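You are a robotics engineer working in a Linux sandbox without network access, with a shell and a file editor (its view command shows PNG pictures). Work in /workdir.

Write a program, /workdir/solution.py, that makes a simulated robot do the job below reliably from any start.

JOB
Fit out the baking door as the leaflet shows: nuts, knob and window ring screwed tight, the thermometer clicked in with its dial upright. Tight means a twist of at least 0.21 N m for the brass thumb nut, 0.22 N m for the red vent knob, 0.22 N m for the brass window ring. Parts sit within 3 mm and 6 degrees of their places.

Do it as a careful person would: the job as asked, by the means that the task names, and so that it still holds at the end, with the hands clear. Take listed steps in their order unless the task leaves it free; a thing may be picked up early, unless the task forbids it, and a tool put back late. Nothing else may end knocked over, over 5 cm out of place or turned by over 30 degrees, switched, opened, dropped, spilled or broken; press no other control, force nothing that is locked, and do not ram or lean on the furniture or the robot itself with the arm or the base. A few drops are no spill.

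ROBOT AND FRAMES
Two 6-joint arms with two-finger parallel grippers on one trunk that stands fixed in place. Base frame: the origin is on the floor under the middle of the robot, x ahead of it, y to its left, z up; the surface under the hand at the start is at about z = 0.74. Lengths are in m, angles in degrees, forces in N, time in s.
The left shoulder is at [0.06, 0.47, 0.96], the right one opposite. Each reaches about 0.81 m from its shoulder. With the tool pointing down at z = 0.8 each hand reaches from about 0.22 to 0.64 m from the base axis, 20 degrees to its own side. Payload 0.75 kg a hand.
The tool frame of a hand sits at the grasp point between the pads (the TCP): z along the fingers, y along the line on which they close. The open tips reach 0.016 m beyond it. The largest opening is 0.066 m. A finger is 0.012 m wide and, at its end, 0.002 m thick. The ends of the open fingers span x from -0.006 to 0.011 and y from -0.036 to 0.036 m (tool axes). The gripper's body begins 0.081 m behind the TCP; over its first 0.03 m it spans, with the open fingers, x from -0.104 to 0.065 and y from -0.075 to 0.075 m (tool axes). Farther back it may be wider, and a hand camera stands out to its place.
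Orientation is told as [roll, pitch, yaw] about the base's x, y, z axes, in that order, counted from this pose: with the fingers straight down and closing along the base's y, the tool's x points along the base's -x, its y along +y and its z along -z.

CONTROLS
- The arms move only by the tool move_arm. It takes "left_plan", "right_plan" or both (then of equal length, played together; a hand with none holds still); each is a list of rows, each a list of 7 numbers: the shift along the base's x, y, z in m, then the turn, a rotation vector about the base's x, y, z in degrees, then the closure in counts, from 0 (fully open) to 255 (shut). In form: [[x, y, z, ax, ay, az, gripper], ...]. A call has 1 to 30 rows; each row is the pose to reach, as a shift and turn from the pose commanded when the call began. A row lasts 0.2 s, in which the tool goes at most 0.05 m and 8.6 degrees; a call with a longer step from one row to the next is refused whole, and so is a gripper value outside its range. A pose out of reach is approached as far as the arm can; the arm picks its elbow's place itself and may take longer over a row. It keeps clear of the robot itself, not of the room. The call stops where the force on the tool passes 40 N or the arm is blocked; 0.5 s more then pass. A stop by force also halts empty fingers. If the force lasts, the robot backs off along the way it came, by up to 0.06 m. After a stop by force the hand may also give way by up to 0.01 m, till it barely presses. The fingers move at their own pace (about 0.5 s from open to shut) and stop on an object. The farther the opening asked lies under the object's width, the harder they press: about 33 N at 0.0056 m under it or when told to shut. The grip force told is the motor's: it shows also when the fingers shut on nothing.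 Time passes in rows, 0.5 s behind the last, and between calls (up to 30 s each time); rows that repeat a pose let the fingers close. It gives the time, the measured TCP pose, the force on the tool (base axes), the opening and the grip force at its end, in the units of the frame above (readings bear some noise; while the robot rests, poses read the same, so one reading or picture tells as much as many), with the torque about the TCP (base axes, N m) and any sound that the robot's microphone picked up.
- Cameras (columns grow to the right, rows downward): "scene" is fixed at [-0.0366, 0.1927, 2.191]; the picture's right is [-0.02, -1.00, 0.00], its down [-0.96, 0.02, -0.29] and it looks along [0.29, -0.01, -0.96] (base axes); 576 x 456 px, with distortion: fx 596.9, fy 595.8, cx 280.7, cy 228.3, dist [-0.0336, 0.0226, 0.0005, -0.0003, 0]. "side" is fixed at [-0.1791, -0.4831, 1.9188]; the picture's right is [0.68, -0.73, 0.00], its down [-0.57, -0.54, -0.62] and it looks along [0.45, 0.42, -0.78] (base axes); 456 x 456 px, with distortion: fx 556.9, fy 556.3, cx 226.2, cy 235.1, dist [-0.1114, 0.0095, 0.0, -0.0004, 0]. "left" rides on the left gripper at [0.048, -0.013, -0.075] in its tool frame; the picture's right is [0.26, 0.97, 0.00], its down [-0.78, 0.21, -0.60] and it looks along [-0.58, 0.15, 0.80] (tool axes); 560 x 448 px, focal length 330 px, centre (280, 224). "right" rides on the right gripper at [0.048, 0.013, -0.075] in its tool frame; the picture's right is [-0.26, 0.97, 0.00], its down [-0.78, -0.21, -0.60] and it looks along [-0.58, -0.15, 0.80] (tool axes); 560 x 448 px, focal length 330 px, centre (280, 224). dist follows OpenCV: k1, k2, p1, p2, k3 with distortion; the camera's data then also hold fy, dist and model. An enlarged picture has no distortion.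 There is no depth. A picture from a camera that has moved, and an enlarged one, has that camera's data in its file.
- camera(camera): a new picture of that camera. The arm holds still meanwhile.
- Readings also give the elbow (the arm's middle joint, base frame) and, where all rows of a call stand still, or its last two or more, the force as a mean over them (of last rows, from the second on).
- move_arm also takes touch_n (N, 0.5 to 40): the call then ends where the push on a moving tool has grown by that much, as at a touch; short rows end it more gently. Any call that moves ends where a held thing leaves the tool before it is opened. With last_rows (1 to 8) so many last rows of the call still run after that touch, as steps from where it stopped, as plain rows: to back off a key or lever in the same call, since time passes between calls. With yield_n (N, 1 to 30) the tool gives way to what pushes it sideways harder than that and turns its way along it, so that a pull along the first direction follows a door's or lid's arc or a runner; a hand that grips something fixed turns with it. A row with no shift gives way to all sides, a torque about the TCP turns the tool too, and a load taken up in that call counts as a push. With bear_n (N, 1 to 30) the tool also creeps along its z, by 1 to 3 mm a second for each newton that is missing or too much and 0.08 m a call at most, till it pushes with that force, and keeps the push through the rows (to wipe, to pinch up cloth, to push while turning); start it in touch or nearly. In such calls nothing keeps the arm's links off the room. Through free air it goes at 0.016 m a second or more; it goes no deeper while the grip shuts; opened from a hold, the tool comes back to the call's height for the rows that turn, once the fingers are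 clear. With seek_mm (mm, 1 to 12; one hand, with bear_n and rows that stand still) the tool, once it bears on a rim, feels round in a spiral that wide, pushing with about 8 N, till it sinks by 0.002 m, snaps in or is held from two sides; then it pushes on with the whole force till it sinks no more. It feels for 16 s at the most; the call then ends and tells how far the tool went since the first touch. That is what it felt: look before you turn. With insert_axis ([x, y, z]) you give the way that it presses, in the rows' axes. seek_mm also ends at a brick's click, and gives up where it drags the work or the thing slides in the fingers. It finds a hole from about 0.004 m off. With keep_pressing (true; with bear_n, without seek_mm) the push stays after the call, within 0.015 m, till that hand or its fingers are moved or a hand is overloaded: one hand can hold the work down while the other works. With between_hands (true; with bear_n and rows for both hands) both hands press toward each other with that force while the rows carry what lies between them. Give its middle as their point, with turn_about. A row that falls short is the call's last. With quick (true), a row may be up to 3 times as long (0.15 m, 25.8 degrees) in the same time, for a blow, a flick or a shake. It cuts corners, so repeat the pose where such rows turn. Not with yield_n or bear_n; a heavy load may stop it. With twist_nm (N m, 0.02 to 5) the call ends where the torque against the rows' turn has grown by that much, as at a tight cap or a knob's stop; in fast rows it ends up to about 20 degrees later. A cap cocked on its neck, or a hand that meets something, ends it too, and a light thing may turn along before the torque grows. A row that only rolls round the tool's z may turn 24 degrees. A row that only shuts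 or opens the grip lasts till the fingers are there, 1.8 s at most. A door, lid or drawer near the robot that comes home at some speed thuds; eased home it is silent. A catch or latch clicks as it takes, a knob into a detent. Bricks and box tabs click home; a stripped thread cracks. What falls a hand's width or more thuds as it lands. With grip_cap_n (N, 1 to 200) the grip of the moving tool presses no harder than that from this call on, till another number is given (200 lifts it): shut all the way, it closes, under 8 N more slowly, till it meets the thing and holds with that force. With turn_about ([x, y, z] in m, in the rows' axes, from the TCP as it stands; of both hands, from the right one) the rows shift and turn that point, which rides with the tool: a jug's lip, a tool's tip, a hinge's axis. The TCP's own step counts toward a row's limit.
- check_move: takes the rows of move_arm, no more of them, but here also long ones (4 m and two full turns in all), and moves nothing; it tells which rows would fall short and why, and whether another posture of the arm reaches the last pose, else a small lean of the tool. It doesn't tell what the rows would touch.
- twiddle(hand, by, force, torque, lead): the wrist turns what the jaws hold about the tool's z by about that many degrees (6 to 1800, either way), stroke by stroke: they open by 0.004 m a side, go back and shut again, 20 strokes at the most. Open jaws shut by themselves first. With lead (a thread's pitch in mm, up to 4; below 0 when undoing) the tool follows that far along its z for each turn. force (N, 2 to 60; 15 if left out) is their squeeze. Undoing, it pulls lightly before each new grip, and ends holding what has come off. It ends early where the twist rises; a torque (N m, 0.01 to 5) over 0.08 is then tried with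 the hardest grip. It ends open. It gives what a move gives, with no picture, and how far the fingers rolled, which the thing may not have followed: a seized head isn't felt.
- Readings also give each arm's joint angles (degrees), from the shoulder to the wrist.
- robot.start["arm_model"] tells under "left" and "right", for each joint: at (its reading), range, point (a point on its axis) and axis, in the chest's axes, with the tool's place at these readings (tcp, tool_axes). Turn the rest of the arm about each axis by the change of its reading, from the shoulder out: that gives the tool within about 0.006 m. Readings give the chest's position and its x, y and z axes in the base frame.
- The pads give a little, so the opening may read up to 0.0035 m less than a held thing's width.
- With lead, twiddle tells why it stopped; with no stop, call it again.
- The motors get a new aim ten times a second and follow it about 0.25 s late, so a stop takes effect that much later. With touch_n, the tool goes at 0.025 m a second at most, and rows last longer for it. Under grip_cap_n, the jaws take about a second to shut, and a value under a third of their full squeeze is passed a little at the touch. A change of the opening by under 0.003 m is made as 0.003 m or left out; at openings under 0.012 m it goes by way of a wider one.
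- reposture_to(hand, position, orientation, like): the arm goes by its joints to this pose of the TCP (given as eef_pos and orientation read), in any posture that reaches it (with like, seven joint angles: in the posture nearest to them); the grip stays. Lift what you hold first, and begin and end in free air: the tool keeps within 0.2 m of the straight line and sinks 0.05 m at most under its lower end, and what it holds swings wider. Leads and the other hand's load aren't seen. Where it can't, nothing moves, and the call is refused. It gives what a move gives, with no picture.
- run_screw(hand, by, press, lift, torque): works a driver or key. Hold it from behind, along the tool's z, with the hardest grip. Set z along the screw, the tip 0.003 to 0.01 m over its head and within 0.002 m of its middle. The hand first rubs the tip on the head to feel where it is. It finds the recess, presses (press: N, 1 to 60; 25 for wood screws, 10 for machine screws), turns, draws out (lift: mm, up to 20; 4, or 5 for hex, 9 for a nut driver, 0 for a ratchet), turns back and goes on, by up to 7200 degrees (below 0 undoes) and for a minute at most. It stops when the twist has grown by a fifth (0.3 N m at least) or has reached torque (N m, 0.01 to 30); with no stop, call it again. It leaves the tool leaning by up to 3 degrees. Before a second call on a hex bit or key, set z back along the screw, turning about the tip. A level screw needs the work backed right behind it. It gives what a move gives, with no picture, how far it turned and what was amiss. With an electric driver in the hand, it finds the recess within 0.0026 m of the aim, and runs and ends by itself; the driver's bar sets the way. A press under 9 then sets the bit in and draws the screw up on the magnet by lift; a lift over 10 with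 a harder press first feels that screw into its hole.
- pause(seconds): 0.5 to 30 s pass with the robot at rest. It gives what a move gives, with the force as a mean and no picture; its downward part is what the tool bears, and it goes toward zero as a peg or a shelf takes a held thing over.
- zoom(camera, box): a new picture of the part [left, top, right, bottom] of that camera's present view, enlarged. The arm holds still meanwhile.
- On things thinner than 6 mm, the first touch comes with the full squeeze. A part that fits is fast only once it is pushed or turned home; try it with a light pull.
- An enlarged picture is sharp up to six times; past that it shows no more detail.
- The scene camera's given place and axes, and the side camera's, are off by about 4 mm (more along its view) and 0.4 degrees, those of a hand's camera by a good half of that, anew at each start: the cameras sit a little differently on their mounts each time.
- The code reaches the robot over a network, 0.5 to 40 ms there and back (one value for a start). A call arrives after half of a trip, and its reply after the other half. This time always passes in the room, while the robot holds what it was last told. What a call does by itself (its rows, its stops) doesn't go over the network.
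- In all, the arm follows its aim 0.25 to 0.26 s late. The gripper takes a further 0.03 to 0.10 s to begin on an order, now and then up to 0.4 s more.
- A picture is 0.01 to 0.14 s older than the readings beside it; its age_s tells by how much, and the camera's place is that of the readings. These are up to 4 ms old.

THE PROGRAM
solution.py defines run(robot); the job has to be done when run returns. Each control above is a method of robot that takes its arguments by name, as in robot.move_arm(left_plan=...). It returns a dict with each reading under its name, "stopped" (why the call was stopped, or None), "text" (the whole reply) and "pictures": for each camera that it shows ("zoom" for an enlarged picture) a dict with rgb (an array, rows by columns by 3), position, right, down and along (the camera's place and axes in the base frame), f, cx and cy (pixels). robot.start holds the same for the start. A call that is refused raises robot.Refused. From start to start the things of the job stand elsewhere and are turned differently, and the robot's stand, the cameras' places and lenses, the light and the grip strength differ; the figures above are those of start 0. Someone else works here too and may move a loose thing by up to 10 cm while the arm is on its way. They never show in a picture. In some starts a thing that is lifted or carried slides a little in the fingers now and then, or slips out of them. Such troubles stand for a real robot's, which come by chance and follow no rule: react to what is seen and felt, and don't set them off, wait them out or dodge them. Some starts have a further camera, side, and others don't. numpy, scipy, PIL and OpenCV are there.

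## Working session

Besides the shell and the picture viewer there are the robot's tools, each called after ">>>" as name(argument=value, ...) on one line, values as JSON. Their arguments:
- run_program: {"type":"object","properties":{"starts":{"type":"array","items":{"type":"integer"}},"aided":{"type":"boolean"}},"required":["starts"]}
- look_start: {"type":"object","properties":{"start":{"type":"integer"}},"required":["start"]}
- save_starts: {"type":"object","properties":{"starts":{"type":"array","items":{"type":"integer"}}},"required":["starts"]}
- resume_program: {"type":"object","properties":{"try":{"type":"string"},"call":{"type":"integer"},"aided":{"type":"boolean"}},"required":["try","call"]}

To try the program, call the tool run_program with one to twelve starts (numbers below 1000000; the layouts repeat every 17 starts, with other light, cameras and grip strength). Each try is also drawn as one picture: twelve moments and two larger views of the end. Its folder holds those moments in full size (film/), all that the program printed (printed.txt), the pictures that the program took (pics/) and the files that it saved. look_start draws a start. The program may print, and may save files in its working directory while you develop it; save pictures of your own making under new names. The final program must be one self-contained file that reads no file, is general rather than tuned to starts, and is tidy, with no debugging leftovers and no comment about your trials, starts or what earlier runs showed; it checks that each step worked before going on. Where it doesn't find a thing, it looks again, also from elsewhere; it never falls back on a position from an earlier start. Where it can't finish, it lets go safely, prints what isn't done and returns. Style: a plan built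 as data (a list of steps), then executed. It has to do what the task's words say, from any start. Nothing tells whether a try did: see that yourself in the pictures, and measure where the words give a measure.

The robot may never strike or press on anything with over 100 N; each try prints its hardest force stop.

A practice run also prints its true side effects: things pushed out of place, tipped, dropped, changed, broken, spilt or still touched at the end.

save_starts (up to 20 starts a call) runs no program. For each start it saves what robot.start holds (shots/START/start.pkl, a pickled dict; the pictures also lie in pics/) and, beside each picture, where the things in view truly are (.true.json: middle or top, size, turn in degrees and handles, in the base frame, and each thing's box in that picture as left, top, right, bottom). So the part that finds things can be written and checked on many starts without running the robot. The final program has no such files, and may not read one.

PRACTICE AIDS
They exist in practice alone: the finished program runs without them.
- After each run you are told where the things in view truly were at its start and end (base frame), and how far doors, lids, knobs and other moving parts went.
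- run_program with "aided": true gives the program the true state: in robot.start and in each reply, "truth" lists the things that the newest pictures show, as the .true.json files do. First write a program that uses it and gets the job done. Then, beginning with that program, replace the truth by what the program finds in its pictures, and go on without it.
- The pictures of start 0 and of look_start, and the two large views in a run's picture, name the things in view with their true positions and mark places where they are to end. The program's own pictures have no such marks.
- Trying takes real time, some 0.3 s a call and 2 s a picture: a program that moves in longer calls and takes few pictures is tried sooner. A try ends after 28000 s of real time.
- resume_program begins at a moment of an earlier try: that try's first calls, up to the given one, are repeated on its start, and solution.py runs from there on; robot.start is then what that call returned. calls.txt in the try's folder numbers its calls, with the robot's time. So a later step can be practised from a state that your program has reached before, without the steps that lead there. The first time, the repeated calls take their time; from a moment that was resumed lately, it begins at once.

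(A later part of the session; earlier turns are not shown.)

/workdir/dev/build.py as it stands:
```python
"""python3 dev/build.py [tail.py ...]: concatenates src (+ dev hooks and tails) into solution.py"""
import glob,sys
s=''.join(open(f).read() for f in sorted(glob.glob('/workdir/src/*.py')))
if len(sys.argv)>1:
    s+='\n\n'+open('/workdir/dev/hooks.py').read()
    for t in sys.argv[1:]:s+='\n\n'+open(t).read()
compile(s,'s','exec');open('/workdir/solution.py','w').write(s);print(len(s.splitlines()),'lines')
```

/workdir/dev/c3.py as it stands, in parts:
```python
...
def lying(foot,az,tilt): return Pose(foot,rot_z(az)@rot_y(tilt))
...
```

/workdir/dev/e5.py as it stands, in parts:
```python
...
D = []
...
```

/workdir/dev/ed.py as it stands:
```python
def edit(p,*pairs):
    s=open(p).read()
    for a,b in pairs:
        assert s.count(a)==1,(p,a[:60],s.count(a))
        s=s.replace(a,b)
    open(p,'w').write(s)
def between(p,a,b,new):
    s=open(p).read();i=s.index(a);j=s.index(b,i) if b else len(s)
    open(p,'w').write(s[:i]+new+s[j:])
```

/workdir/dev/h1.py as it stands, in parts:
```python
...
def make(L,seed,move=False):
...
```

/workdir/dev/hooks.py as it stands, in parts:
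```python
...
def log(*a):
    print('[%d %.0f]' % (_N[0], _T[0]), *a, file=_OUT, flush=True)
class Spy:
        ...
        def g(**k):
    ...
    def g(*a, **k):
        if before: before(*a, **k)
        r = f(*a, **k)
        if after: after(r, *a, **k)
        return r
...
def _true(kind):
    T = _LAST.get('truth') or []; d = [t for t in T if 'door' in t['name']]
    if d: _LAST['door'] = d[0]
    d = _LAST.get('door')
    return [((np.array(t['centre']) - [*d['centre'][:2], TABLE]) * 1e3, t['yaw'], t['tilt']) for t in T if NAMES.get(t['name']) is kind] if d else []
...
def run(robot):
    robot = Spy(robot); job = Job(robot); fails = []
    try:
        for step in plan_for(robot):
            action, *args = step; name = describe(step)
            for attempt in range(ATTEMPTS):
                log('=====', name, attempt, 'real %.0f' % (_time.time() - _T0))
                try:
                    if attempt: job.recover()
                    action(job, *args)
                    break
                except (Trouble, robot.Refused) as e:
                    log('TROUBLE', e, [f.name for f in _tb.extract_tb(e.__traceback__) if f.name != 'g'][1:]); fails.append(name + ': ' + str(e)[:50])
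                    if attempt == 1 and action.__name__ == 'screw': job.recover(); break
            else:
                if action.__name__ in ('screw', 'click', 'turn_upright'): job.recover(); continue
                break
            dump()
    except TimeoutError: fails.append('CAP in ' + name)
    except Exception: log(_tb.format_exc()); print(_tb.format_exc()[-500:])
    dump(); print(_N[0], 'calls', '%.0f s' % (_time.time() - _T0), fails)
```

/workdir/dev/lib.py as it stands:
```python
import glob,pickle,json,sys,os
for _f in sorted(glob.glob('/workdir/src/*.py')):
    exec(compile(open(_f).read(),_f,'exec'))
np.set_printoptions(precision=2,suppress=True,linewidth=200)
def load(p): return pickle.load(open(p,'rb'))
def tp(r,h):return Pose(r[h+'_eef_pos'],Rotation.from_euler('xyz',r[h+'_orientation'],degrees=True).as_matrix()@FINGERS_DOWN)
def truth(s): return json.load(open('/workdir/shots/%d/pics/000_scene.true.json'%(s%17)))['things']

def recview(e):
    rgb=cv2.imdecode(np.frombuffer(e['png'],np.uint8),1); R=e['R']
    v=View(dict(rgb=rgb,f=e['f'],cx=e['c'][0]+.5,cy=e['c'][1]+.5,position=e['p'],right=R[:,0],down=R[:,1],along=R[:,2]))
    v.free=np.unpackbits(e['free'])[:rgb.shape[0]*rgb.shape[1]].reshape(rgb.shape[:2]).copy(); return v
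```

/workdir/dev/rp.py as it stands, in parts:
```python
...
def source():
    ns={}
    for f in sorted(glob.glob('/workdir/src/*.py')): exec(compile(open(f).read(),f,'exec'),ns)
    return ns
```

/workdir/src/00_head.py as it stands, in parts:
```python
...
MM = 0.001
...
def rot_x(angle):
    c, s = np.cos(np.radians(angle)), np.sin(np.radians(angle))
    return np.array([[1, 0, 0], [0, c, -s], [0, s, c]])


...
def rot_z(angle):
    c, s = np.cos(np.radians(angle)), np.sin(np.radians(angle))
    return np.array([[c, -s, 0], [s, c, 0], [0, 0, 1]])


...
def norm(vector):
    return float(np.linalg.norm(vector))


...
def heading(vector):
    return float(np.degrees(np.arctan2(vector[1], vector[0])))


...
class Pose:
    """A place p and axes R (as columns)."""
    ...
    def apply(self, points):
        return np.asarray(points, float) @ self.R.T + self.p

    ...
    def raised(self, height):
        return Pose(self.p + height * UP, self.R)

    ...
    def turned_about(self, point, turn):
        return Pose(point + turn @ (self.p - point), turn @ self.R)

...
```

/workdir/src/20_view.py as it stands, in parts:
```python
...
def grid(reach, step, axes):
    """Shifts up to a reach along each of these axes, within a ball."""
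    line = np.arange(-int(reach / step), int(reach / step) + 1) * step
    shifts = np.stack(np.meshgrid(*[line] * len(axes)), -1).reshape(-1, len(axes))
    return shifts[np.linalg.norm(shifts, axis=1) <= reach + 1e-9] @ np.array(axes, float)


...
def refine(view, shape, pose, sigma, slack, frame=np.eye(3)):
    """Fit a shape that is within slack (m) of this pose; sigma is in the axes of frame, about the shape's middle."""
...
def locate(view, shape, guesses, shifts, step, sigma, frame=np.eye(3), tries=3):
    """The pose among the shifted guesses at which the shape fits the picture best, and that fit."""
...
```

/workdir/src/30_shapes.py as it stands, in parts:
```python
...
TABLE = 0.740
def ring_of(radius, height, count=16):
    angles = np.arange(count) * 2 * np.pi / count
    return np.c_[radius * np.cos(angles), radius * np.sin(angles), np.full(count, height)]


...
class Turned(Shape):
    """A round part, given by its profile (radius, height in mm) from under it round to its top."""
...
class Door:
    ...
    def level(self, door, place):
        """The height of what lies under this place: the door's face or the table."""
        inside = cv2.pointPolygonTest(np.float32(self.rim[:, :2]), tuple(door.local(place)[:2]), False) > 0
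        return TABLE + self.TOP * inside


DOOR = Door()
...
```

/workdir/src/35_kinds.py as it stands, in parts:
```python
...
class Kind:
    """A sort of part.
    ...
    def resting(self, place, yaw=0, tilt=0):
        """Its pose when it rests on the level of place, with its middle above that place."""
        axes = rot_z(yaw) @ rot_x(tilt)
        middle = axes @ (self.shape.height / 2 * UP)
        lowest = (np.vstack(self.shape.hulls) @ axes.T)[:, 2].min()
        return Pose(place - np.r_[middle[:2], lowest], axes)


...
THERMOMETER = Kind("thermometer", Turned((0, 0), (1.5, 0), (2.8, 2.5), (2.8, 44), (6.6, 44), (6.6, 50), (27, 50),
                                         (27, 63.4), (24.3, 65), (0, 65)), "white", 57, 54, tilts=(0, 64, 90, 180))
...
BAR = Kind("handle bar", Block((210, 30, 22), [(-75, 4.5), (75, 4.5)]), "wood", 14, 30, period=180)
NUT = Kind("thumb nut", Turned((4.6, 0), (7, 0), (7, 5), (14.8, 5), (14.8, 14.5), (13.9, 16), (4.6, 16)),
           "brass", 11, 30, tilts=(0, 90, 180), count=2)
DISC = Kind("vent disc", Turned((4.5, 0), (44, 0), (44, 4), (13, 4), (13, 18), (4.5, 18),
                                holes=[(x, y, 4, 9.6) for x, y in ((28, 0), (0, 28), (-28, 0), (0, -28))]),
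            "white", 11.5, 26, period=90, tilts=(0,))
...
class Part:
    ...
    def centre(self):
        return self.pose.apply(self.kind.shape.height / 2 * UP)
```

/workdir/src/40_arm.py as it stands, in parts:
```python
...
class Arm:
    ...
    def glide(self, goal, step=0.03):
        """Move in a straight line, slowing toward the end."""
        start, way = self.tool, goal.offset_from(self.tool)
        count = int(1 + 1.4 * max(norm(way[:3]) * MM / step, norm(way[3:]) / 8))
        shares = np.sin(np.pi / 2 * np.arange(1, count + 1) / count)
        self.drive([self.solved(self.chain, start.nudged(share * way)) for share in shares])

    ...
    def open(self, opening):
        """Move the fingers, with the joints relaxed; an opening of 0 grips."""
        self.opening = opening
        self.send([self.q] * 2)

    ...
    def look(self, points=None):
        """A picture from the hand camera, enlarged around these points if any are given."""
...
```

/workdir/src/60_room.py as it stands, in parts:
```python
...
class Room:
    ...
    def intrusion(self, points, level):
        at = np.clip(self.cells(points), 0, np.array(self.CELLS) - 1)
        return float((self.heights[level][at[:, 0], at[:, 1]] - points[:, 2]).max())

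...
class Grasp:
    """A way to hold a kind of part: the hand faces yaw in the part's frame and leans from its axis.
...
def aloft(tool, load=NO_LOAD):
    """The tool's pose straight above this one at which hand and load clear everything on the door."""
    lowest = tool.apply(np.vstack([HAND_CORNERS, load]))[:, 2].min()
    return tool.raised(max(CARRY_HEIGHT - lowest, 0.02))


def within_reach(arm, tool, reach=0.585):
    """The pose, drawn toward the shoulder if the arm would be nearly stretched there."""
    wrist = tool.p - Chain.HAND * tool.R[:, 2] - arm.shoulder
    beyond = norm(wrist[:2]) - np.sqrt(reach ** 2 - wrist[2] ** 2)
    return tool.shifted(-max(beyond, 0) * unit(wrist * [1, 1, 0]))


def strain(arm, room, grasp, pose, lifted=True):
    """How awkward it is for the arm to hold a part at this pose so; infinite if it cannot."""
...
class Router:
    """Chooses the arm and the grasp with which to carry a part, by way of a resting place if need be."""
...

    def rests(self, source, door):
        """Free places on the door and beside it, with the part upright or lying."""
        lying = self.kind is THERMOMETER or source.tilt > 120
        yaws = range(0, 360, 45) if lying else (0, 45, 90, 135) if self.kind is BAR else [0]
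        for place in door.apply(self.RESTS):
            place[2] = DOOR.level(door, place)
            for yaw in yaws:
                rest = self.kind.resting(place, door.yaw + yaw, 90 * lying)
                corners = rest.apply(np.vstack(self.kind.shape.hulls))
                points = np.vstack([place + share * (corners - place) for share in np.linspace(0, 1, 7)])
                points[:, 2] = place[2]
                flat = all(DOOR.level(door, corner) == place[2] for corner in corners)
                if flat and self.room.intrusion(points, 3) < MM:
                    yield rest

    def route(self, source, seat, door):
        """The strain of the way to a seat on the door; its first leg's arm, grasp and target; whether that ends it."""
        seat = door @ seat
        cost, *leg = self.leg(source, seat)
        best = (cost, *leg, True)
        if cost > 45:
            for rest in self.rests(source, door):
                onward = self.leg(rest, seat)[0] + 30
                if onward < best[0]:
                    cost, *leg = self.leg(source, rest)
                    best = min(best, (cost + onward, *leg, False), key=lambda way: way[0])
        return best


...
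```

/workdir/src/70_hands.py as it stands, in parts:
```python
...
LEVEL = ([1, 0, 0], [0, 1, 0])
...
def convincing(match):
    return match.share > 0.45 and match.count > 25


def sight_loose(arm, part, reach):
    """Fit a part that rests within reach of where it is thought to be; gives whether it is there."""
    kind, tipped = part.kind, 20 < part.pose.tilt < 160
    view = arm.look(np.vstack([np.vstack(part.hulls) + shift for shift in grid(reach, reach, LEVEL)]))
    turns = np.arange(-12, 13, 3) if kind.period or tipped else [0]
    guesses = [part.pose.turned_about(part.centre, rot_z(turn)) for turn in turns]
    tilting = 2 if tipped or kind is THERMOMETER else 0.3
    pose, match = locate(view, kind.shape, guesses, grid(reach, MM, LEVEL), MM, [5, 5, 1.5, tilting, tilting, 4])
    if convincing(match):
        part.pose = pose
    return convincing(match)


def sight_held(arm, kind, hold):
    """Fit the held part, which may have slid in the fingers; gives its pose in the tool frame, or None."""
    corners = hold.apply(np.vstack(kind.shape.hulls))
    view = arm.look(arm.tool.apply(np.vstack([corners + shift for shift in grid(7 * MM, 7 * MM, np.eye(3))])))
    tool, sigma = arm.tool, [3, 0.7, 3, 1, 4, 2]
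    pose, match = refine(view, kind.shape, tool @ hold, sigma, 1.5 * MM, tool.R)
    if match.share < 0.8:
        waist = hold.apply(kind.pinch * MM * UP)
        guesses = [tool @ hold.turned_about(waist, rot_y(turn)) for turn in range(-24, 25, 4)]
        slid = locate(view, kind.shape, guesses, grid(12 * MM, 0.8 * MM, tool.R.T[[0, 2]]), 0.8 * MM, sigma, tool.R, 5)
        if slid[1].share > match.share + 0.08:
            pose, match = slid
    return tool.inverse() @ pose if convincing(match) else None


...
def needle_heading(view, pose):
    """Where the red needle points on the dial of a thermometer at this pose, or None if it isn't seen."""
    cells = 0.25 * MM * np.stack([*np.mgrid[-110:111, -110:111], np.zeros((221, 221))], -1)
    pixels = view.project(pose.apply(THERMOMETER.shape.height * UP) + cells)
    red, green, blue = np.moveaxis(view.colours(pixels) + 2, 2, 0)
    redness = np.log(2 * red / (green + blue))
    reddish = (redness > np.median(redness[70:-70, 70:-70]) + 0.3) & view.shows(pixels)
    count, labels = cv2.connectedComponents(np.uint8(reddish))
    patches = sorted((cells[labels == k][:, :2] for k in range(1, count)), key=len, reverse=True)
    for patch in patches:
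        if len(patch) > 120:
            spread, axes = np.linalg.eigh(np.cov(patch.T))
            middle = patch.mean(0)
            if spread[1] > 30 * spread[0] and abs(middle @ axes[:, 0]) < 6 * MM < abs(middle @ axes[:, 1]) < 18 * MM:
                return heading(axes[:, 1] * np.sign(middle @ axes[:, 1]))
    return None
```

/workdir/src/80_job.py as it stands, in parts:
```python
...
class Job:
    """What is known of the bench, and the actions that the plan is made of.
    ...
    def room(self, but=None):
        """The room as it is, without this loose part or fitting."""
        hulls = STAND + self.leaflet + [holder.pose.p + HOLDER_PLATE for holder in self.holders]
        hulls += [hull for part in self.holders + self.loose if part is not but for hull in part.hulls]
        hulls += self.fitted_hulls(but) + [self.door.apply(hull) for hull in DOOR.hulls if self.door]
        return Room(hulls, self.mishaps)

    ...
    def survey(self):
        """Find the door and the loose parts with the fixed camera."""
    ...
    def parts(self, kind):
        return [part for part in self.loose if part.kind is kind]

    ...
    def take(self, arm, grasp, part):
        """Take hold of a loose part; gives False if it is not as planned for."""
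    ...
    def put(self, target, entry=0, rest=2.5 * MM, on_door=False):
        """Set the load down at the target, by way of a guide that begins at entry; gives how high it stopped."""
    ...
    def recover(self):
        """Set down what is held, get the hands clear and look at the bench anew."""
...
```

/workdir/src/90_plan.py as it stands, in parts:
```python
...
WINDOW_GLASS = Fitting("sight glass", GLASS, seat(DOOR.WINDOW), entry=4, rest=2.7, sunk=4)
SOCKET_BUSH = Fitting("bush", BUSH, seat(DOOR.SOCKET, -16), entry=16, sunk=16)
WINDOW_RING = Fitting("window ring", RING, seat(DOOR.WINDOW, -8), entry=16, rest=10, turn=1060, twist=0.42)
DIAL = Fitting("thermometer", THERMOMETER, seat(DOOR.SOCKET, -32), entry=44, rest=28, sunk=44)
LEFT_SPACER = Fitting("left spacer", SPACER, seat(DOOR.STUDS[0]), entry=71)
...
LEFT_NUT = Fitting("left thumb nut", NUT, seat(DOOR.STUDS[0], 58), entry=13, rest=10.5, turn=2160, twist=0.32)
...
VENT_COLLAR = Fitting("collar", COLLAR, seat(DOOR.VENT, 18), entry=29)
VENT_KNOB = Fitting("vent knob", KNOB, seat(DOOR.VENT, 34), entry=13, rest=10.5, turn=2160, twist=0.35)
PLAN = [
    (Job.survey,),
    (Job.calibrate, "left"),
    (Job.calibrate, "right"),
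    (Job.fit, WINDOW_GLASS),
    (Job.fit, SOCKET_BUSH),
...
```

View /tmp/n1.png

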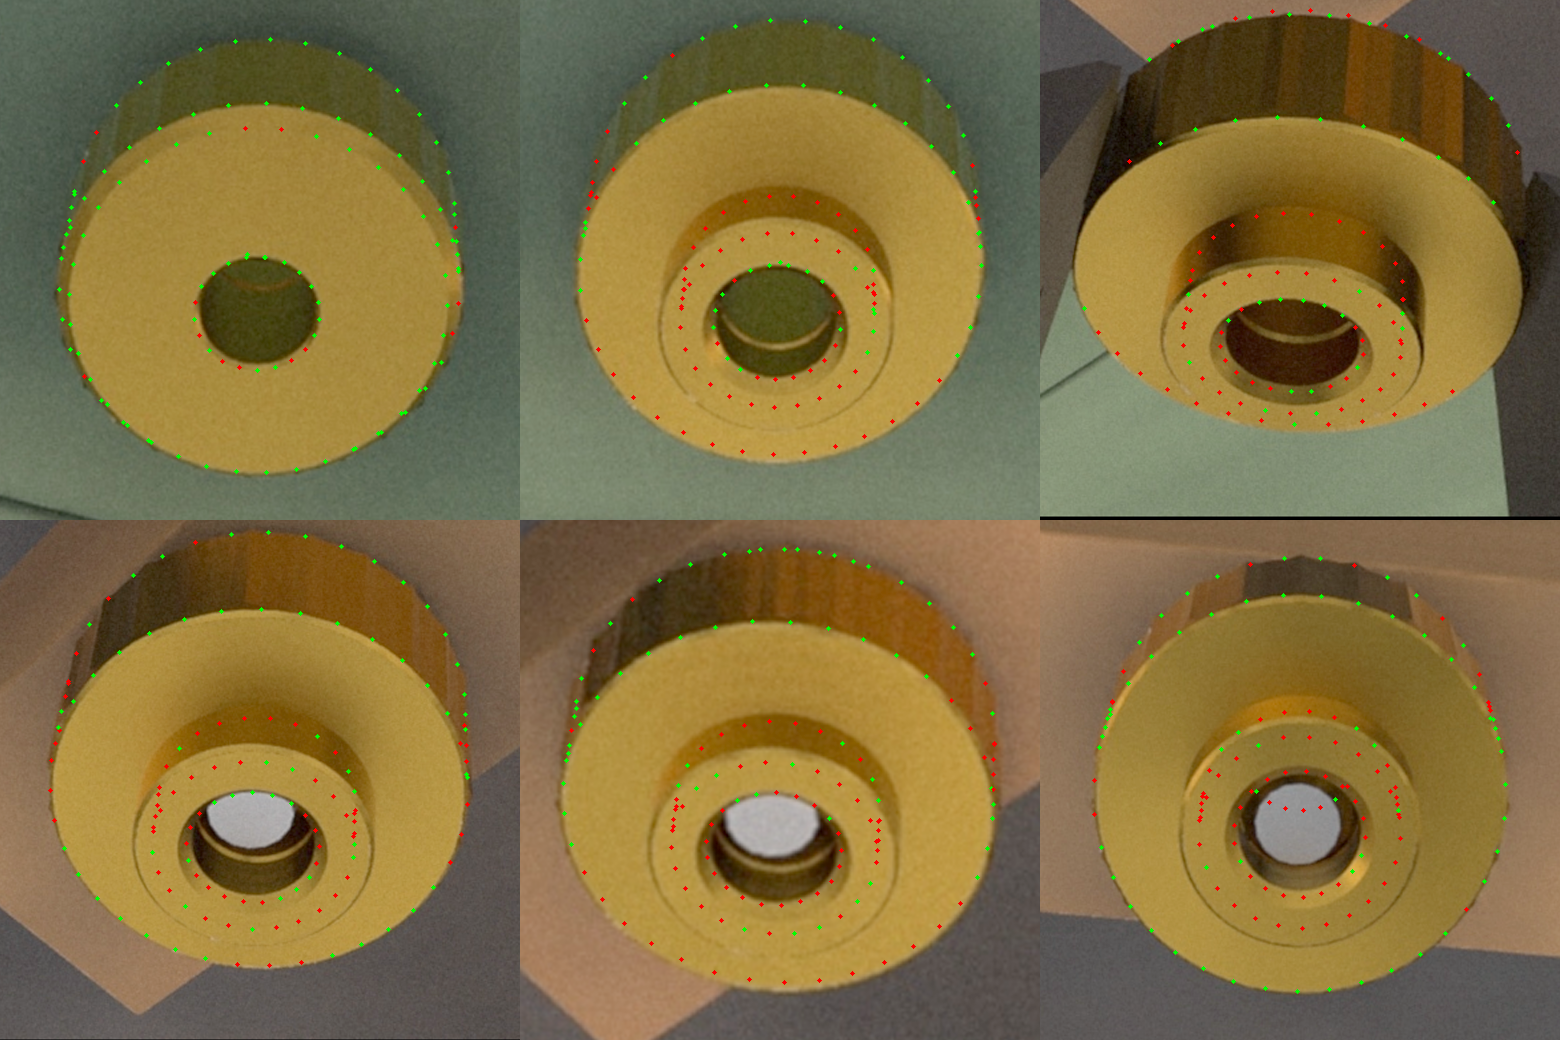

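```bash
cd /workdir; export OMP_NUM_THREADS=1; cat > /tmp/n4.py <<'EOF'
exec(open('/workdir/dev/lib.py').read())
R={e['n']:e for e in load('/workdir/runs/017_start83/rec.pkl') if e['tag']=='thumb nut' and 650<e['n']<840}
def mk(p): return Turned((p[0],p[1]),(p[2],0),(p[3],0),(p[3],p[4]),(p[5],p[4]),(p[5],p[6]),(p[7],16),(p[0],16))
p=np.array([4.3,.9,5.1,8.2,6,14.8,14.7,13.9]);V={};P={}
for n,e in R.items():
    v=V[n]=recview(e);g=Pose(e['pp'],e['pR'])
    if n>780: g=g@Pose([0,0,.021],rot_x(180))
    P[n],m=locate(v,mk(p),[g],grid(7*MM,.7*MM,np.eye(3)),.7*MM,[3,3,2,.5,.5,1])
def ev(p,show=False):
    sh=mk(p);ms=[refine(V[n],sh,P[n],[3,3,2,.5,.5,1],.7*MM)[1] for n in V]
    if show:print([(n,round(m.share,2)) for n,m in zip(V,ms)])
    return np.mean([m.share-.3*m.scatter for m in ms])
best=ev(p,True)
for step in (.4,.2,.2,.1):
    for k in range(8):
        for s in (-step,step):
            q=p.copy();q[k]+=s;r=ev(q)
            if r>best+.001:best,p=r,q
    print(p,best)
ev(p,True)
EOF
python3 /tmp/n4.py
```

```text
[(662, 0.8), (670, 0.56), (683, 0.62), (686, 0.7), (772, 0.75), (797, 0.65), (806, 0.64), (824, 0.61), (827, 0.59), (833, 0.66)]
[ 4.3  1.3  5.1  8.2  5.6 14.8 15.1 13.9] 0.5526369108215505
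[ 4.3  1.1  5.1  8.2  5.6 14.8 15.1 13.9] 0.5678419870738486
[ 4.3  1.1  5.1  8.2  5.6 14.8 15.1 13.9] 0.5678419870738486
[ 4.3  1.1  5.2  8.2  5.6 14.9 15.1 13.9] 0.6095377147512168
[(662, 0.87), (670, 0.73), (683, 0.75), (686, 0.81), (772, 0.75), (797, 0.84), (806, 0.61), (824, 0.81), (827, 0.77), (833, 0.79)]
```

```bash
cd /workdir; export OMP_NUM_THREADS=1; cat > /tmp/n5.py <<'EOF'
exec(open('/workdir/dev/lib.py').read())
import collections
new=Turned((4.3,1.1),(5.2,0),(8.2,0),(8.2,5.6),(14.9,5.6),(14.9,15.1),(13.9,16),(4.3,16))
alt=Turned((4.3,1.1),(5.2,0),(8.2,0),(8.2,5.6),(14.9,5.6),(14.9,14.7),(13.9,16),(4.4,16))
S=collections.defaultdict(list)
for d in sorted(glob.glob('/workdir/runs/017*')):
  for e in load(d+'/rec.pkl'):
    if e['tag']!='thumb nut' or d[-2:]=='83':continue
    v=recview(e);g=Pose(e['pp'],e['pR']);r=[]
    for sh in (NUT.shape,new,alt):
        p,m=refine(v,sh,g,[3,3,3,.5,.5,1],1*MM);r+=[m.share,m.scatter,(p.p-g.p)[2]*1e3]
    S[e['how']].append(r)
for k,r in S.items():print(k,len(r),np.mean(r,0),np.min(r,0)[::3])
EOF
python3 /tmp/n5.py; grep -h -A1 "look_again" runs/017*/dev.txt | cut -c1-120; grep -h "^\[[0-9 ]*\] take sight glass" runs/017_start{77,82}/dev.txt;  grep -h "^\[[0-9 ]*\] take thermo" runs/017_start78/dev.txt
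```

```text
sight_loose 22 [0.84 0.43 0.24 0.83 0.43 0.1  0.76 0.47 0.21] [0.79 0.75 0.63]
sight_held 27 [0.8  0.43 0.   0.73 0.55 0.07 0.64 0.52 0.25] [0.15 0.13 0.14]
sight_seated 44 [ 0.77  0.44 -0.11  0.81  0.51 -0.19  0.71  0.5  -0.12] [0.69 0.69 0.56]
[61 165] look_again sight glass [ 396.37 -334.5   759.  ] 90
[62 170]   swing r 1 q [-79.   0.  96.  -3.  84.  -3.] miss [ 1.01  2.77 -1.26  0.33  0.06 -0.01]
--
[279 538] look_again thermometer [367.26 565.92 742.35] 64
[280 544]   swing l 1 q [79. -0. 96. -4. 83.  3.] miss [ 0.43 -0.55  1.11  0.44 -0.04  0.02]
--
[59 155] look_again sight glass [ 622.38 -246.78  759.  ] 90
[60 161]   swing r 1 q [-79.   0.  96.   0.  82.   2.] miss [-1.45 -2.15  0.69 -0.04  0.   -0.  ]
[48 126] take sight glass right 90 -48 0 [ 396.37 -334.5   759.  ] tilt 90
[70 170] take sight glass right 150 32 0 [ 397.8  -334.53  740.  ] tilt 0
[47 120] take sight glass right 270 48 0 [ 622.38 -246.78  759.  ] tilt 90
[68 161] take sight glass right 0 16 0 [ 621.82 -245.71  740.  ] tilt 0
[90 208] take sight glass left 240 16 0 [331.07  23.24 772.  ] tilt 0
[267 503] take thermometer left 270 32 0 [367.26 565.92 742.35] tilt 64
[288 544] take thermometer left 270 56 0 [360.53 561.93 767.  ] tilt 90
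```

```bash
cd /workdir; export OMP_NUM_THREADS=1; cat > /tmp/n6.py <<'EOF'
exec(open('/workdir/dev/lib.py').read())
def mk(p): return Turned((p[0],p[1]),(p[2],0),(p[3],0),(p[3],p[4]),(p[5],p[4]),(p[5],p[6]),(p[7],16),(p[8],16))
p=np.array([4.3,1.1,5.2,8.2,5.6,14.9,15.1,13.9,4.3]);D=[]
for d in sorted(glob.glob('/workdir/runs/017*')):
  for e in load(d+'/rec.pkl'):
    if e['tag']!='thumb nut':continue
    v=recview(e);g=Pose(e['pp'],e['pR']);how=e['how']
    if d[-2:]=='83' and e['n']>780:
        if e['n']>840:continue
        g=locate(v,mk(p),[g@Pose([0,0,.021],rot_x(180))],grid(7*MM,.7*MM,np.eye(3)),.7*MM,[3,3,2,.5,.5,1])[0];how='up'
    elif int(d[-2:])%2:continue
    D.append((how,v,g))
H=np.array([d[0] for d in D])
def ev(p,show=False):
    sh=mk(p);ms=[refine(v,sh,g,[3,3,2,.5,.5,1],.7*MM)[1] for _,v,g in D];s=np.array([m.share-.3*m.scatter for m in ms])
    if show:print({h:np.mean([m.share for m,k in zip(ms,H) if k==h]).round(2) for h in set(H)})
    return np.mean([s[H==h].mean() for h in set(H)])
best=ev(p,True)
for step in (.3,.15,.1):
    for k in (4,5,6,7,8,0):
        for s in (-step,step):
            q=p.copy();q[k]+=s;r=ev(q)
            if r>best+.001:best,p=r,q
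    print(p,best)
ev(p,True)
EOF
timeout 550 python3 /tmp/n6.py
```

```text
{np.str_('sight_held'): np.float64(0.71), np.str_('sight_seated'): np.float64(0.81), np.str_('sight_loose'): np.float64(0.83), np.str_('up'): np.float64(0.74)}
[ 4.3  1.1  5.2  8.2  5.3 14.9 15.1 13.9  4.6] 0.690096159013651
[ 4.3   1.1   5.2   8.2   5.45 14.9  14.95 13.9   4.6 ] 0.7118470299677161
[ 4.3   1.1   5.2   8.2   5.35 14.9  14.95 13.9   4.6 ] 0.7180521884488096
{np.str_('sight_held'): np.float64(0.87), np.str_('sight_seated'): np.float64(0.85), np.str_('sight_loose'): np.float64(0.89), np.str_('up'): np.float64(0.75)}
```

```bash
cd /workdir; export OMP_NUM_THREADS=1; cat > /tmp/e4.py <<'EOF'
import sys; sys.path.insert(0,'/workdir/dev')
from ed import *
edit('src/35_kinds.py',('''NUT = Kind("thumb nut", Turned((4.6, 0), (7, 0), (7, 5), (14.8, 5), (14.8, 14.5), (13.9, 16), (4.6, 16)),
           "brass", 11, 30, tilts=(0, 90, 180), count=2)''','''NUT = Kind("thumb nut", Turned((4.3, 1.1), (5.2, 0), (8.2, 0), (8.2, 5.4), (14.9, 5.4), (14.9, 14.95), (13.9, 16),
                               (4.6, 16)), "brass", 11, 30, tilts=(0, 90, 180), count=2)'''))
between('src/70_hands.py','def sight_loose(','def sight_held','''def sight_loose(arm, part, reach):
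    """Fit a part that rests within reach of where it is thought to be, maybe another way up; gives whether it does."""
    def fitted(pose, turns):
        tipped = 20 < pose.tilt < 160
        guesses = [pose.turned_about(Part(kind, pose).centre, rot_z(turn))
                   for turn in (turns if tipped or kind.period else [0])]
        tilting = 2 if tipped or kind is THERMOMETER else 0.3
        return locate(view, kind.shape, guesses, grid(reach, MM, LEVEL), MM, [5, 5, 1.5, tilting, tilting, 4])

    kind, corners = part.kind, np.vstack(part.hulls)
    view = arm.look(np.vstack([corners + shift for shift in grid(reach, reach, LEVEL)]))
    pose, match = fitted(part.pose, range(-12, 13, 3))
    if match.share < 0.78:
        place = np.r_[part.centre[:2], corners[:, 2].min()]
        for other in [fitted(kind.resting(place, 0, tilt), range(0, 360, 6)) for tilt in kind.tilts]:
            if convincing(other[1]) and other[1].share > match.share + 0.1 and other[1].count > 0.7 * match.count:
                pose, match = other
    if convincing(match):
        part.pose = pose
    return convincing(match)


''')
edit('src/70_hands.py',('''    cells = 0.25 * MM * np.stack([*np.mgrid[-110:111, -110:111], np.zeros((221, 221))], -1)
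''','''    cells = 0.25 * MM * np.stack([*np.mgrid[-130:131, -130:131], np.zeros((261, 261))], -1)
'''),('redness[70:-70, 70:-70]','redness[90:-90, 90:-90]'),
('''            middle = patch.mean(0)
            if spread[1] > 30 * spread[0] and abs(middle @ axes[:, 0]) < 6 * MM < abs(middle @ axes[:, 1]) < 18 * MM:
                return heading(axes[:, 1] * np.sign(middle @ axes[:, 1]))
''','''            across, along = patch.mean(0) @ axes
            if spread[1] > 30 * spread[0] and abs(across) < 10 * MM and 3 * MM < abs(along) < 21 * MM:
                return heading(axes[:, 1] * np.sign(along))
'''))
between('src/60_room.py','    def rests(self, source, door):','    def route(self','''    def rests(self, source, door):
        """Free places on the door and beside it, with the part upright or lying."""
        attitudes = []
        if self.kind is not THERMOMETER and source.tilt < 120:
            attitudes += [(yaw, 0) for yaw in ((0, 45, 90, 135) if self.kind is BAR else [0])]
        if self.kind is THERMOMETER or source.tilt > 20:
            attitudes += [(yaw, 90) for yaw in range(0, 360, 45)]
        for place in door.apply(self.RESTS):
            place[2] = DOOR.level(door, place)
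            for yaw, tilt in attitudes:
                rest = self.kind.resting(place, door.yaw + yaw, tilt)
                corners = rest.apply(np.vstack(self.kind.shape.hulls))
                points = np.vstack([place + share * (corners - place) for share in np.linspace(0, 1, 7)])
                points[:, 2] = place[2]
                flat = all(DOOR.level(door, corner) == place[2] for corner in corners)
                if flat and self.room.intrusion(points, 3) < MM:
                    yield rest

''')
EOF
python3 /tmp/e4.py; cat > dev/h3.py <<'EOF'
"""python3 dev/h3.py layouts seeds: plans for parts that have fallen over"""
exec(open('/workdir/dev/h1.py').read().split("if __name__")[0])
def fallen(j,p,tilt,rng):
    for _ in range(50):
        place=np.r_[p.centre[:2]+rot_z(rng.uniform(0,360))[:2,0]*rng.uniform(0,.06),TABLE];q=Part(p.kind,p.kind.resting(place,rng.uniform(0,360),tilt));pts=np.vstack(q.hulls);pts[:,2]=TABLE+.001
        if j.room(p).intrusion(pts,1)<0: return q.pose
    return None
def legs(j,f,part):
    s=''
    for leg in range(5):
        cost,*l=Router(j.arms,j.room(part),f.kind).route(part.pose,f.seat,j.door)
        if cost==np.inf:return s+' INF%s y%.0f'%((part.centre[:2]*1e3).round(),heading(part.pose.R[:,2]))
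        arm,g,t,last=l;s+=' %.0f%s%d'%(cost,arm.side[0],g.lean)
        if last:return s
        part.pose=t
    return s+' LOOP'
if __name__=='__main__':
  for L in eval(sys.argv[1]):
    for seed in eval(sys.argv[2]):
        t=time.time();j=make(L,seed);rng=np.random.default_rng(seed+L*7);out=[]
        for step in PLAN:
            if step[0] is not Job.fit:continue
            f=step[1];part=j.parts(f.kind)[0];p0=part.pose
            if f in eval(sys.argv[3]):
                for tilt in [x for x in f.kind.tilts[1:] if x!=64]:
                    part.pose=p0;q=fallen(j,part,tilt,rng)
                    if q: part.pose=q;out.append('%s t%d%s'%(f.name.split()[-1],tilt,legs(j,f,part)))
            j.loose.remove(part);j.heights[f]=0
        print(L,seed,'%.0fs'%(time.time()-t),'; '.join(out),flush=True)
EOF
timeout 560 python3 dev/h3.py "[0,2,3,7]" "[1]" "[SOCKET_BUSH,WINDOW_RING,DIAL,LEFT_SPACER,RIGHT_NUT,VENT_COLLAR,VENT_KNOB]" > /tmp/o0 & timeout 560 python3 dev/h3.py "[11,14,15,5]" "[1]" "[SOCKET_BUSH,WINDOW_RING,DIAL,RIGHT_SPACER,LEFT_NUT,VENT_COLLAR,VENT_KNOB]" > /tmp/o1; wait; cat /tmp/o0 /tmp/o1
```

```text
0 1 177s bush t72 57r36 0l0; bush t90 94r56 0l0; bush t180 158r144 INF[422.  61.] y45; ring t90 101r112 52l44; ring t180 134r144 191r112 52l44; thermometer t90 70l90 39l44; thermometer t180 195l144 48l56; spacer t90 54l56; nut t90 51l48; nut t180 236l144 INF[414. 441.] y-135; collar t90 90r80 51r44; knob t90 45r48; knob t180 146r144 INF[288. -60.] y90
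2 1 183s bush t72 60r44 2l0; bush t90 79r56 10l16; bush t180 163r144 INF[333. 160.] y45; ring t90 109r-88 45r44; ring t180 122r144 INF[333. -80.] y135; thermometer t90 71l90 39l44; thermometer t180 201l144 INF[288. 160.] y-90; spacer t90 112l104 44r40; nut t90 INF[377. 246.] y40; nut t180 240l144 161l88 37l36; collar t90 105r96 61r36; knob t90 INF[615. -94.] y-28; knob t180 158r-128 INF[ 418. -209.] y0
3 1 150s bush t72 INF[ 681. -162.] y-58; bush t90 INF[ 673. -194.] y-94; bush t180 223r144 INF[331. -30.] y135; ring t90 47r56; ring t180 122r144 53r56; thermometer t90 46l56; thermometer t180 206l144 169l90 39l56; spacer t90 INF[241. 458.] y94; nut t90 167l-128 39l56; nut t180 240l144 INF[416. 340.] y-135; collar t90 90r88 52r36; knob t90 55r56; knob t180 156r144 INF[ 416. -160.] y135
11 1 111s bush t72 INF[ 611. -132.] y97; bush t90 INF[ 670. -178.] y115; bush t180 153r144 INF[387. -29.] y136; ring t90 82r88 49l44; ring t180 141r144 INF[ 388. -159.] y136; thermometer t90 45l44; thermometer t180 195l144 INF[429. 212.] y46; spacer t90 52l48; nut t90 80l88 40l56; nut t180 215l144 INF[382. 341.] y-134; collar t90 45r56; knob t90 40r48; knob t180 112r144 INF[ 388. -159.] y136
14 1 149s bush t72 59r40 0l0; bush t90 77r56 0l0; bush t180 167r144 INF[384.  18.] y45; ring t90 90r104 52l44; ring t180 131r144 52l44; thermometer t90 65l56; thermometer t180 194l144 INF[337. 257.] y45; spacer t90 80l88 45r44; nut t90 41l56; nut t180 233l144 INF[336. 387.] y-90; collar t90 90r96 47r56; knob t90 71r88 38r48; knob t180 133r144 INF[ 340. -113.] y135
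15 1 129s bush t72 64r40 7l8; bush t90 80r56 10l16; bush t180 154r144 158l56; ring t90 47r56; ring t180 116r144 INF[380. -77.] y135; thermometer t90 38l48; thermometer t180 194l144 INF[382. 163.] y45; spacer t90 78l88 45l48; nut t90 104l-88 40l36; nut t180 238l144 INF[467. 293.] y-135; collar t90 53r56; knob t90 44r56; knob t180 139r144 67r56
5 1 162s bush t72 69r40 0l0; bush t90 194r136 93l56; bush t180 174r144 146l-48; ring t90 82r96 46r44; ring t180 123r144 INF[330. -30.] y135; thermometer t90 39l48; thermometer t180 202l144 88l90 39l44; spacer t90 79l88 45l56; nut t90 63l48; nut t180 234l144 INF[417. 340.] y-135; collar t90 96r88 62r40; knob t90 122r-96 45r36; knob t180 160r144 78l56
```

```bash
cd /workdir; export OMP_NUM_THREADS=1; cat > /tmp/e5.py <<'EOF'
import sys; sys.path.insert(0,'/workdir/dev')
from ed import *
between('src/60_room.py','    def holds(self, arm, pose, style):','    def leg(self','''    def yaws(self, pose):
        """The yaws from which a part at this pose may be taken, each with a penalty."""
        if 20 < pose.tilt < 160:
            level = round(heading(pose.R[2]))
            return [((level + side + aslant) % 360, abs(aslant)) for side in (0, 180) for aslant in (0, -20, 20)]
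        if self.kind is DISC:
            return [(yaw, 0) for yaw in range(0, 360, 15) if 30 <= yaw % 90 <= 60]  # not above its holes
        return [(yaw, 0) for yaw in range(0, 360, 180 if self.kind is BAR else 15)]

    def holds(self, arm, pose, style):
        """The strain and yaw of each grasp that is possible at this pose."""
        if (arm, pose, style) not in self.known:
            strains = [(penalty + strain(arm, self.room, Grasp(self.kind, yaw, *style), pose), yaw)
                       for yaw, penalty in self.yaws(pose)]
            self.known[arm, pose, style] = [item for item in strains if item[0] < np.inf]
        return self.known[arm, pose, style]

''')
EOF
python3 /tmp/e5.py; timeout 570 python3 dev/h3.py "[0,2,3]" "[1]" "[SOCKET_BUSH,WINDOW_RING,DIAL,LEFT_SPACER,RIGHT_NUT,VENT_COLLAR,VENT_KNOB]" > /tmp/o0 & timeout 570 python3 dev/h3.py "[11,14,15]" "[1]" "[SOCKET_BUSH,WINDOW_RING,DIAL,RIGHT_SPACER,LEFT_NUT,VENT_COLLAR,VENT_KNOB]" > /tmp/o1; wait; cat /tmp/o0 /tmp/o1
```

```text
0 1 157s bush t72 57r36 0l0; bush t90 94r56 0l0; bush t180 158r144 72l48; ring t90 97l56; ring t180 134r144 52l48; thermometer t90 70l90 39l44; thermometer t180 195l144 41l56; spacer t90 54l56; nut t90 51l48; nut t180 236l144 72l88 39l56; collar t90 90r80 51r44; knob t90 45r48; knob t180 146r144 73l56
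2 1 253s bush t72 60r44 2l0; bush t90 79r56 10l16; bush t180 163r144 70l44; ring t90 70r48; ring t180 122r144 53r56; thermometer t90 65l56; thermometer t180 201l144 45l56; spacer t90 105l88 46l48; nut t90 140l48; nut t180 240l144 72l88 37l36; collar t90 105r96 61r36; knob t90 144r112 48r56; knob t180 158r-128 48r56
11 1 104s bush t72 129r88 64l36; bush t90 INF[ 670. -178.] y115; bush t180 153r144 75l36; ring t90 82r88 49l44; ring t180 141r144 71l44; thermometer t90 45l44; thermometer t180 195l144 39l48; spacer t90 52l48; nut t90 70l56; nut t180 215l144 40l56; collar t90 45r56; knob t90 40r48; knob t180 112r144 40r56
14 1 155s bush t72 59r40 0l0; bush t90 77r56 0l0; bush t180 167r144 90l48; ring t90 90r104 52l44; ring t180 131r144 52l44; thermometer t90 65l56; thermometer t180 194l144 39l44; spacer t90 80l88 45r44; nut t90 41l56; nut t180 233l144 72l88 39l56; collar t90 90r96 47r56; knob t90 71r88 38r48; knob t180 133r144 63r48
15 1 188s bush t72 64r40 7l8; bush t90 80r56 10l16; bush t180 154r144 79l56; ring t90 47r56; ring t180 116r144 45r44; thermometer t90 38l48; thermometer t180 194l144 39l44; spacer t90 78l88 45l48; nut t90 70l56; nut t180 236l144 61l48; collar t90 53r56; knob t90 44r56; knob t180 139r144 67r56
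```

```bash
cd /workdir; export OMP_NUM_THREADS=1; cat > dev/t3.py <<'EOF'
CAP = 3000
BARS = [[0.468, 0.562], [0.293, 0.626], [0.532, 0.283], [0.491, 0.537], [0.56, 0.434], [0.484, 0.448], [0.361, 0.311], [0.602, 0.335], [0.63, 0.454], [0.635, 0.438], [0.615, 0.454], [0.652, 0.467], [0.466, 0.419], [0.484, 0.374], [0.583, 0.405], [0.491, 0.48], [0.593, 0.426]]
def _lay(job, fitting, tilt):
    kind = fitting.kind; part = job.parts(kind)[0]
    if abs(part.pose.tilt - tilt) < 30: return
    for _ in range(6):
        r = Router(job.arms, job.room(part), kind); home = np.r_[part.centre[:2], DOOR.level(job.door, part.centre)]
        places = [home] + [p.p for p in r.rests(Pose(), job.door)][:0]
        for place in job.door.apply(Router.RESTS[[3, 4, 8, 9]]):
            if job.room(part).intrusion(place + ring_of(0.05, 0.001), 2) < 0 and job.room(part).intrusion(place + ring_of(0.02, 0.001), 2) < 0: places.append(place)
        ways = []
        for place in places:
            if part.pose.tilt < 20:
                for yaw in range(0, 360, 45):
                    w = r.leg(part.pose, kind.resting(place, yaw, 90))
                    if w[0] < np.inf: ways.append((w[0] + (r.leg(w[3], kind.resting(place, 0, 180))[0] if tilt == 180 else 0), *w[1:]))
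            else: ways.append(r.leg(part.pose, kind.resting(place, 0, 180)))
        best = min(ways, key=lambda w: w[0], default=(np.inf,))
        if best[0] == np.inf: log('cannot lay', kind.name); return
        if job.take(best[1], best[2], part):
            job.put(best[3])
            if abs(part.pose.tilt - tilt) < 30: break
        else: part = min(job.parts(kind), key=lambda p: norm(p.centre - part.centre))
    job.survey()
def lay(job, fitting): _lay(job, fitting, 90)
def flip(job, fitting): _lay(job, fitting, 180)
def drop(job, fitting):
    kind = fitting.kind
    for _ in range(3):
        (cost, arm, grasp, *_), part = min([(Router(job.arms, job.room(p), kind).route(p.pose, fitting.seat, job.door), p) for p in job.parts(kind)], key=lambda r: r[0][0])
        if job.take(arm, grasp, part):
            goal = within_reach(arm, aloft(arm.tool, job.load.points)); arm.glide(goal.raised(-0.03)); arm.open(grasp.opening); job.load = None
            job.recover(); job.mishaps = []; log('dropped', kind.name, _true(kind)); return
def plan_for(robot):
    bar = [t['centre'][:2] for t in robot.start['truth'] if 'bar' in t['name']][0]
    L = int(np.linalg.norm(np.array(BARS) - bar, axis=1).argmin()); log('layout', L)
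    return PLAN[:3] + [s for how, f in TESTS[L] for s in ([(how, f)] if how else []) + [(Job.fit, f)]] + PLAN[-1:]
TESTS = {0: [(flip, LEFT_NUT), (flip, VENT_KNOB)], 2: [(flip, WINDOW_RING), (lay, LEFT_SPACER), (lay, VENT_COLLAR)],
         14: [(flip, SOCKET_BUSH), (flip, DIAL)], 5: [(drop, f) for f in (WINDOW_GLASS, SOCKET_BUSH, WINDOW_RING, DIAL, LEFT_NUT, VENT_KNOB)]}
EOF
python3 - <<'EOF'
import sys; sys.path.insert(0,'/workdir/dev')
from ed import *
edit('dev/hooks.py',("if action.__name__ in ('screw', 'click', 'turn_upright'): job.recover(); continue","if action.__name__ in ('screw', 'click', 'turn_upright') or CAP < 9000: job.recover(); continue"),
("                    if attempt == 1 and action.__name__ == 'screw'","                    if attempt == 2 and CAP < 9000: job.recover(); break\n                    if attempt == 1 and action.__name__ == 'screw'"))
EOF
python3 dev/build.py dev/t3.py
```

```text
2195 lines
```

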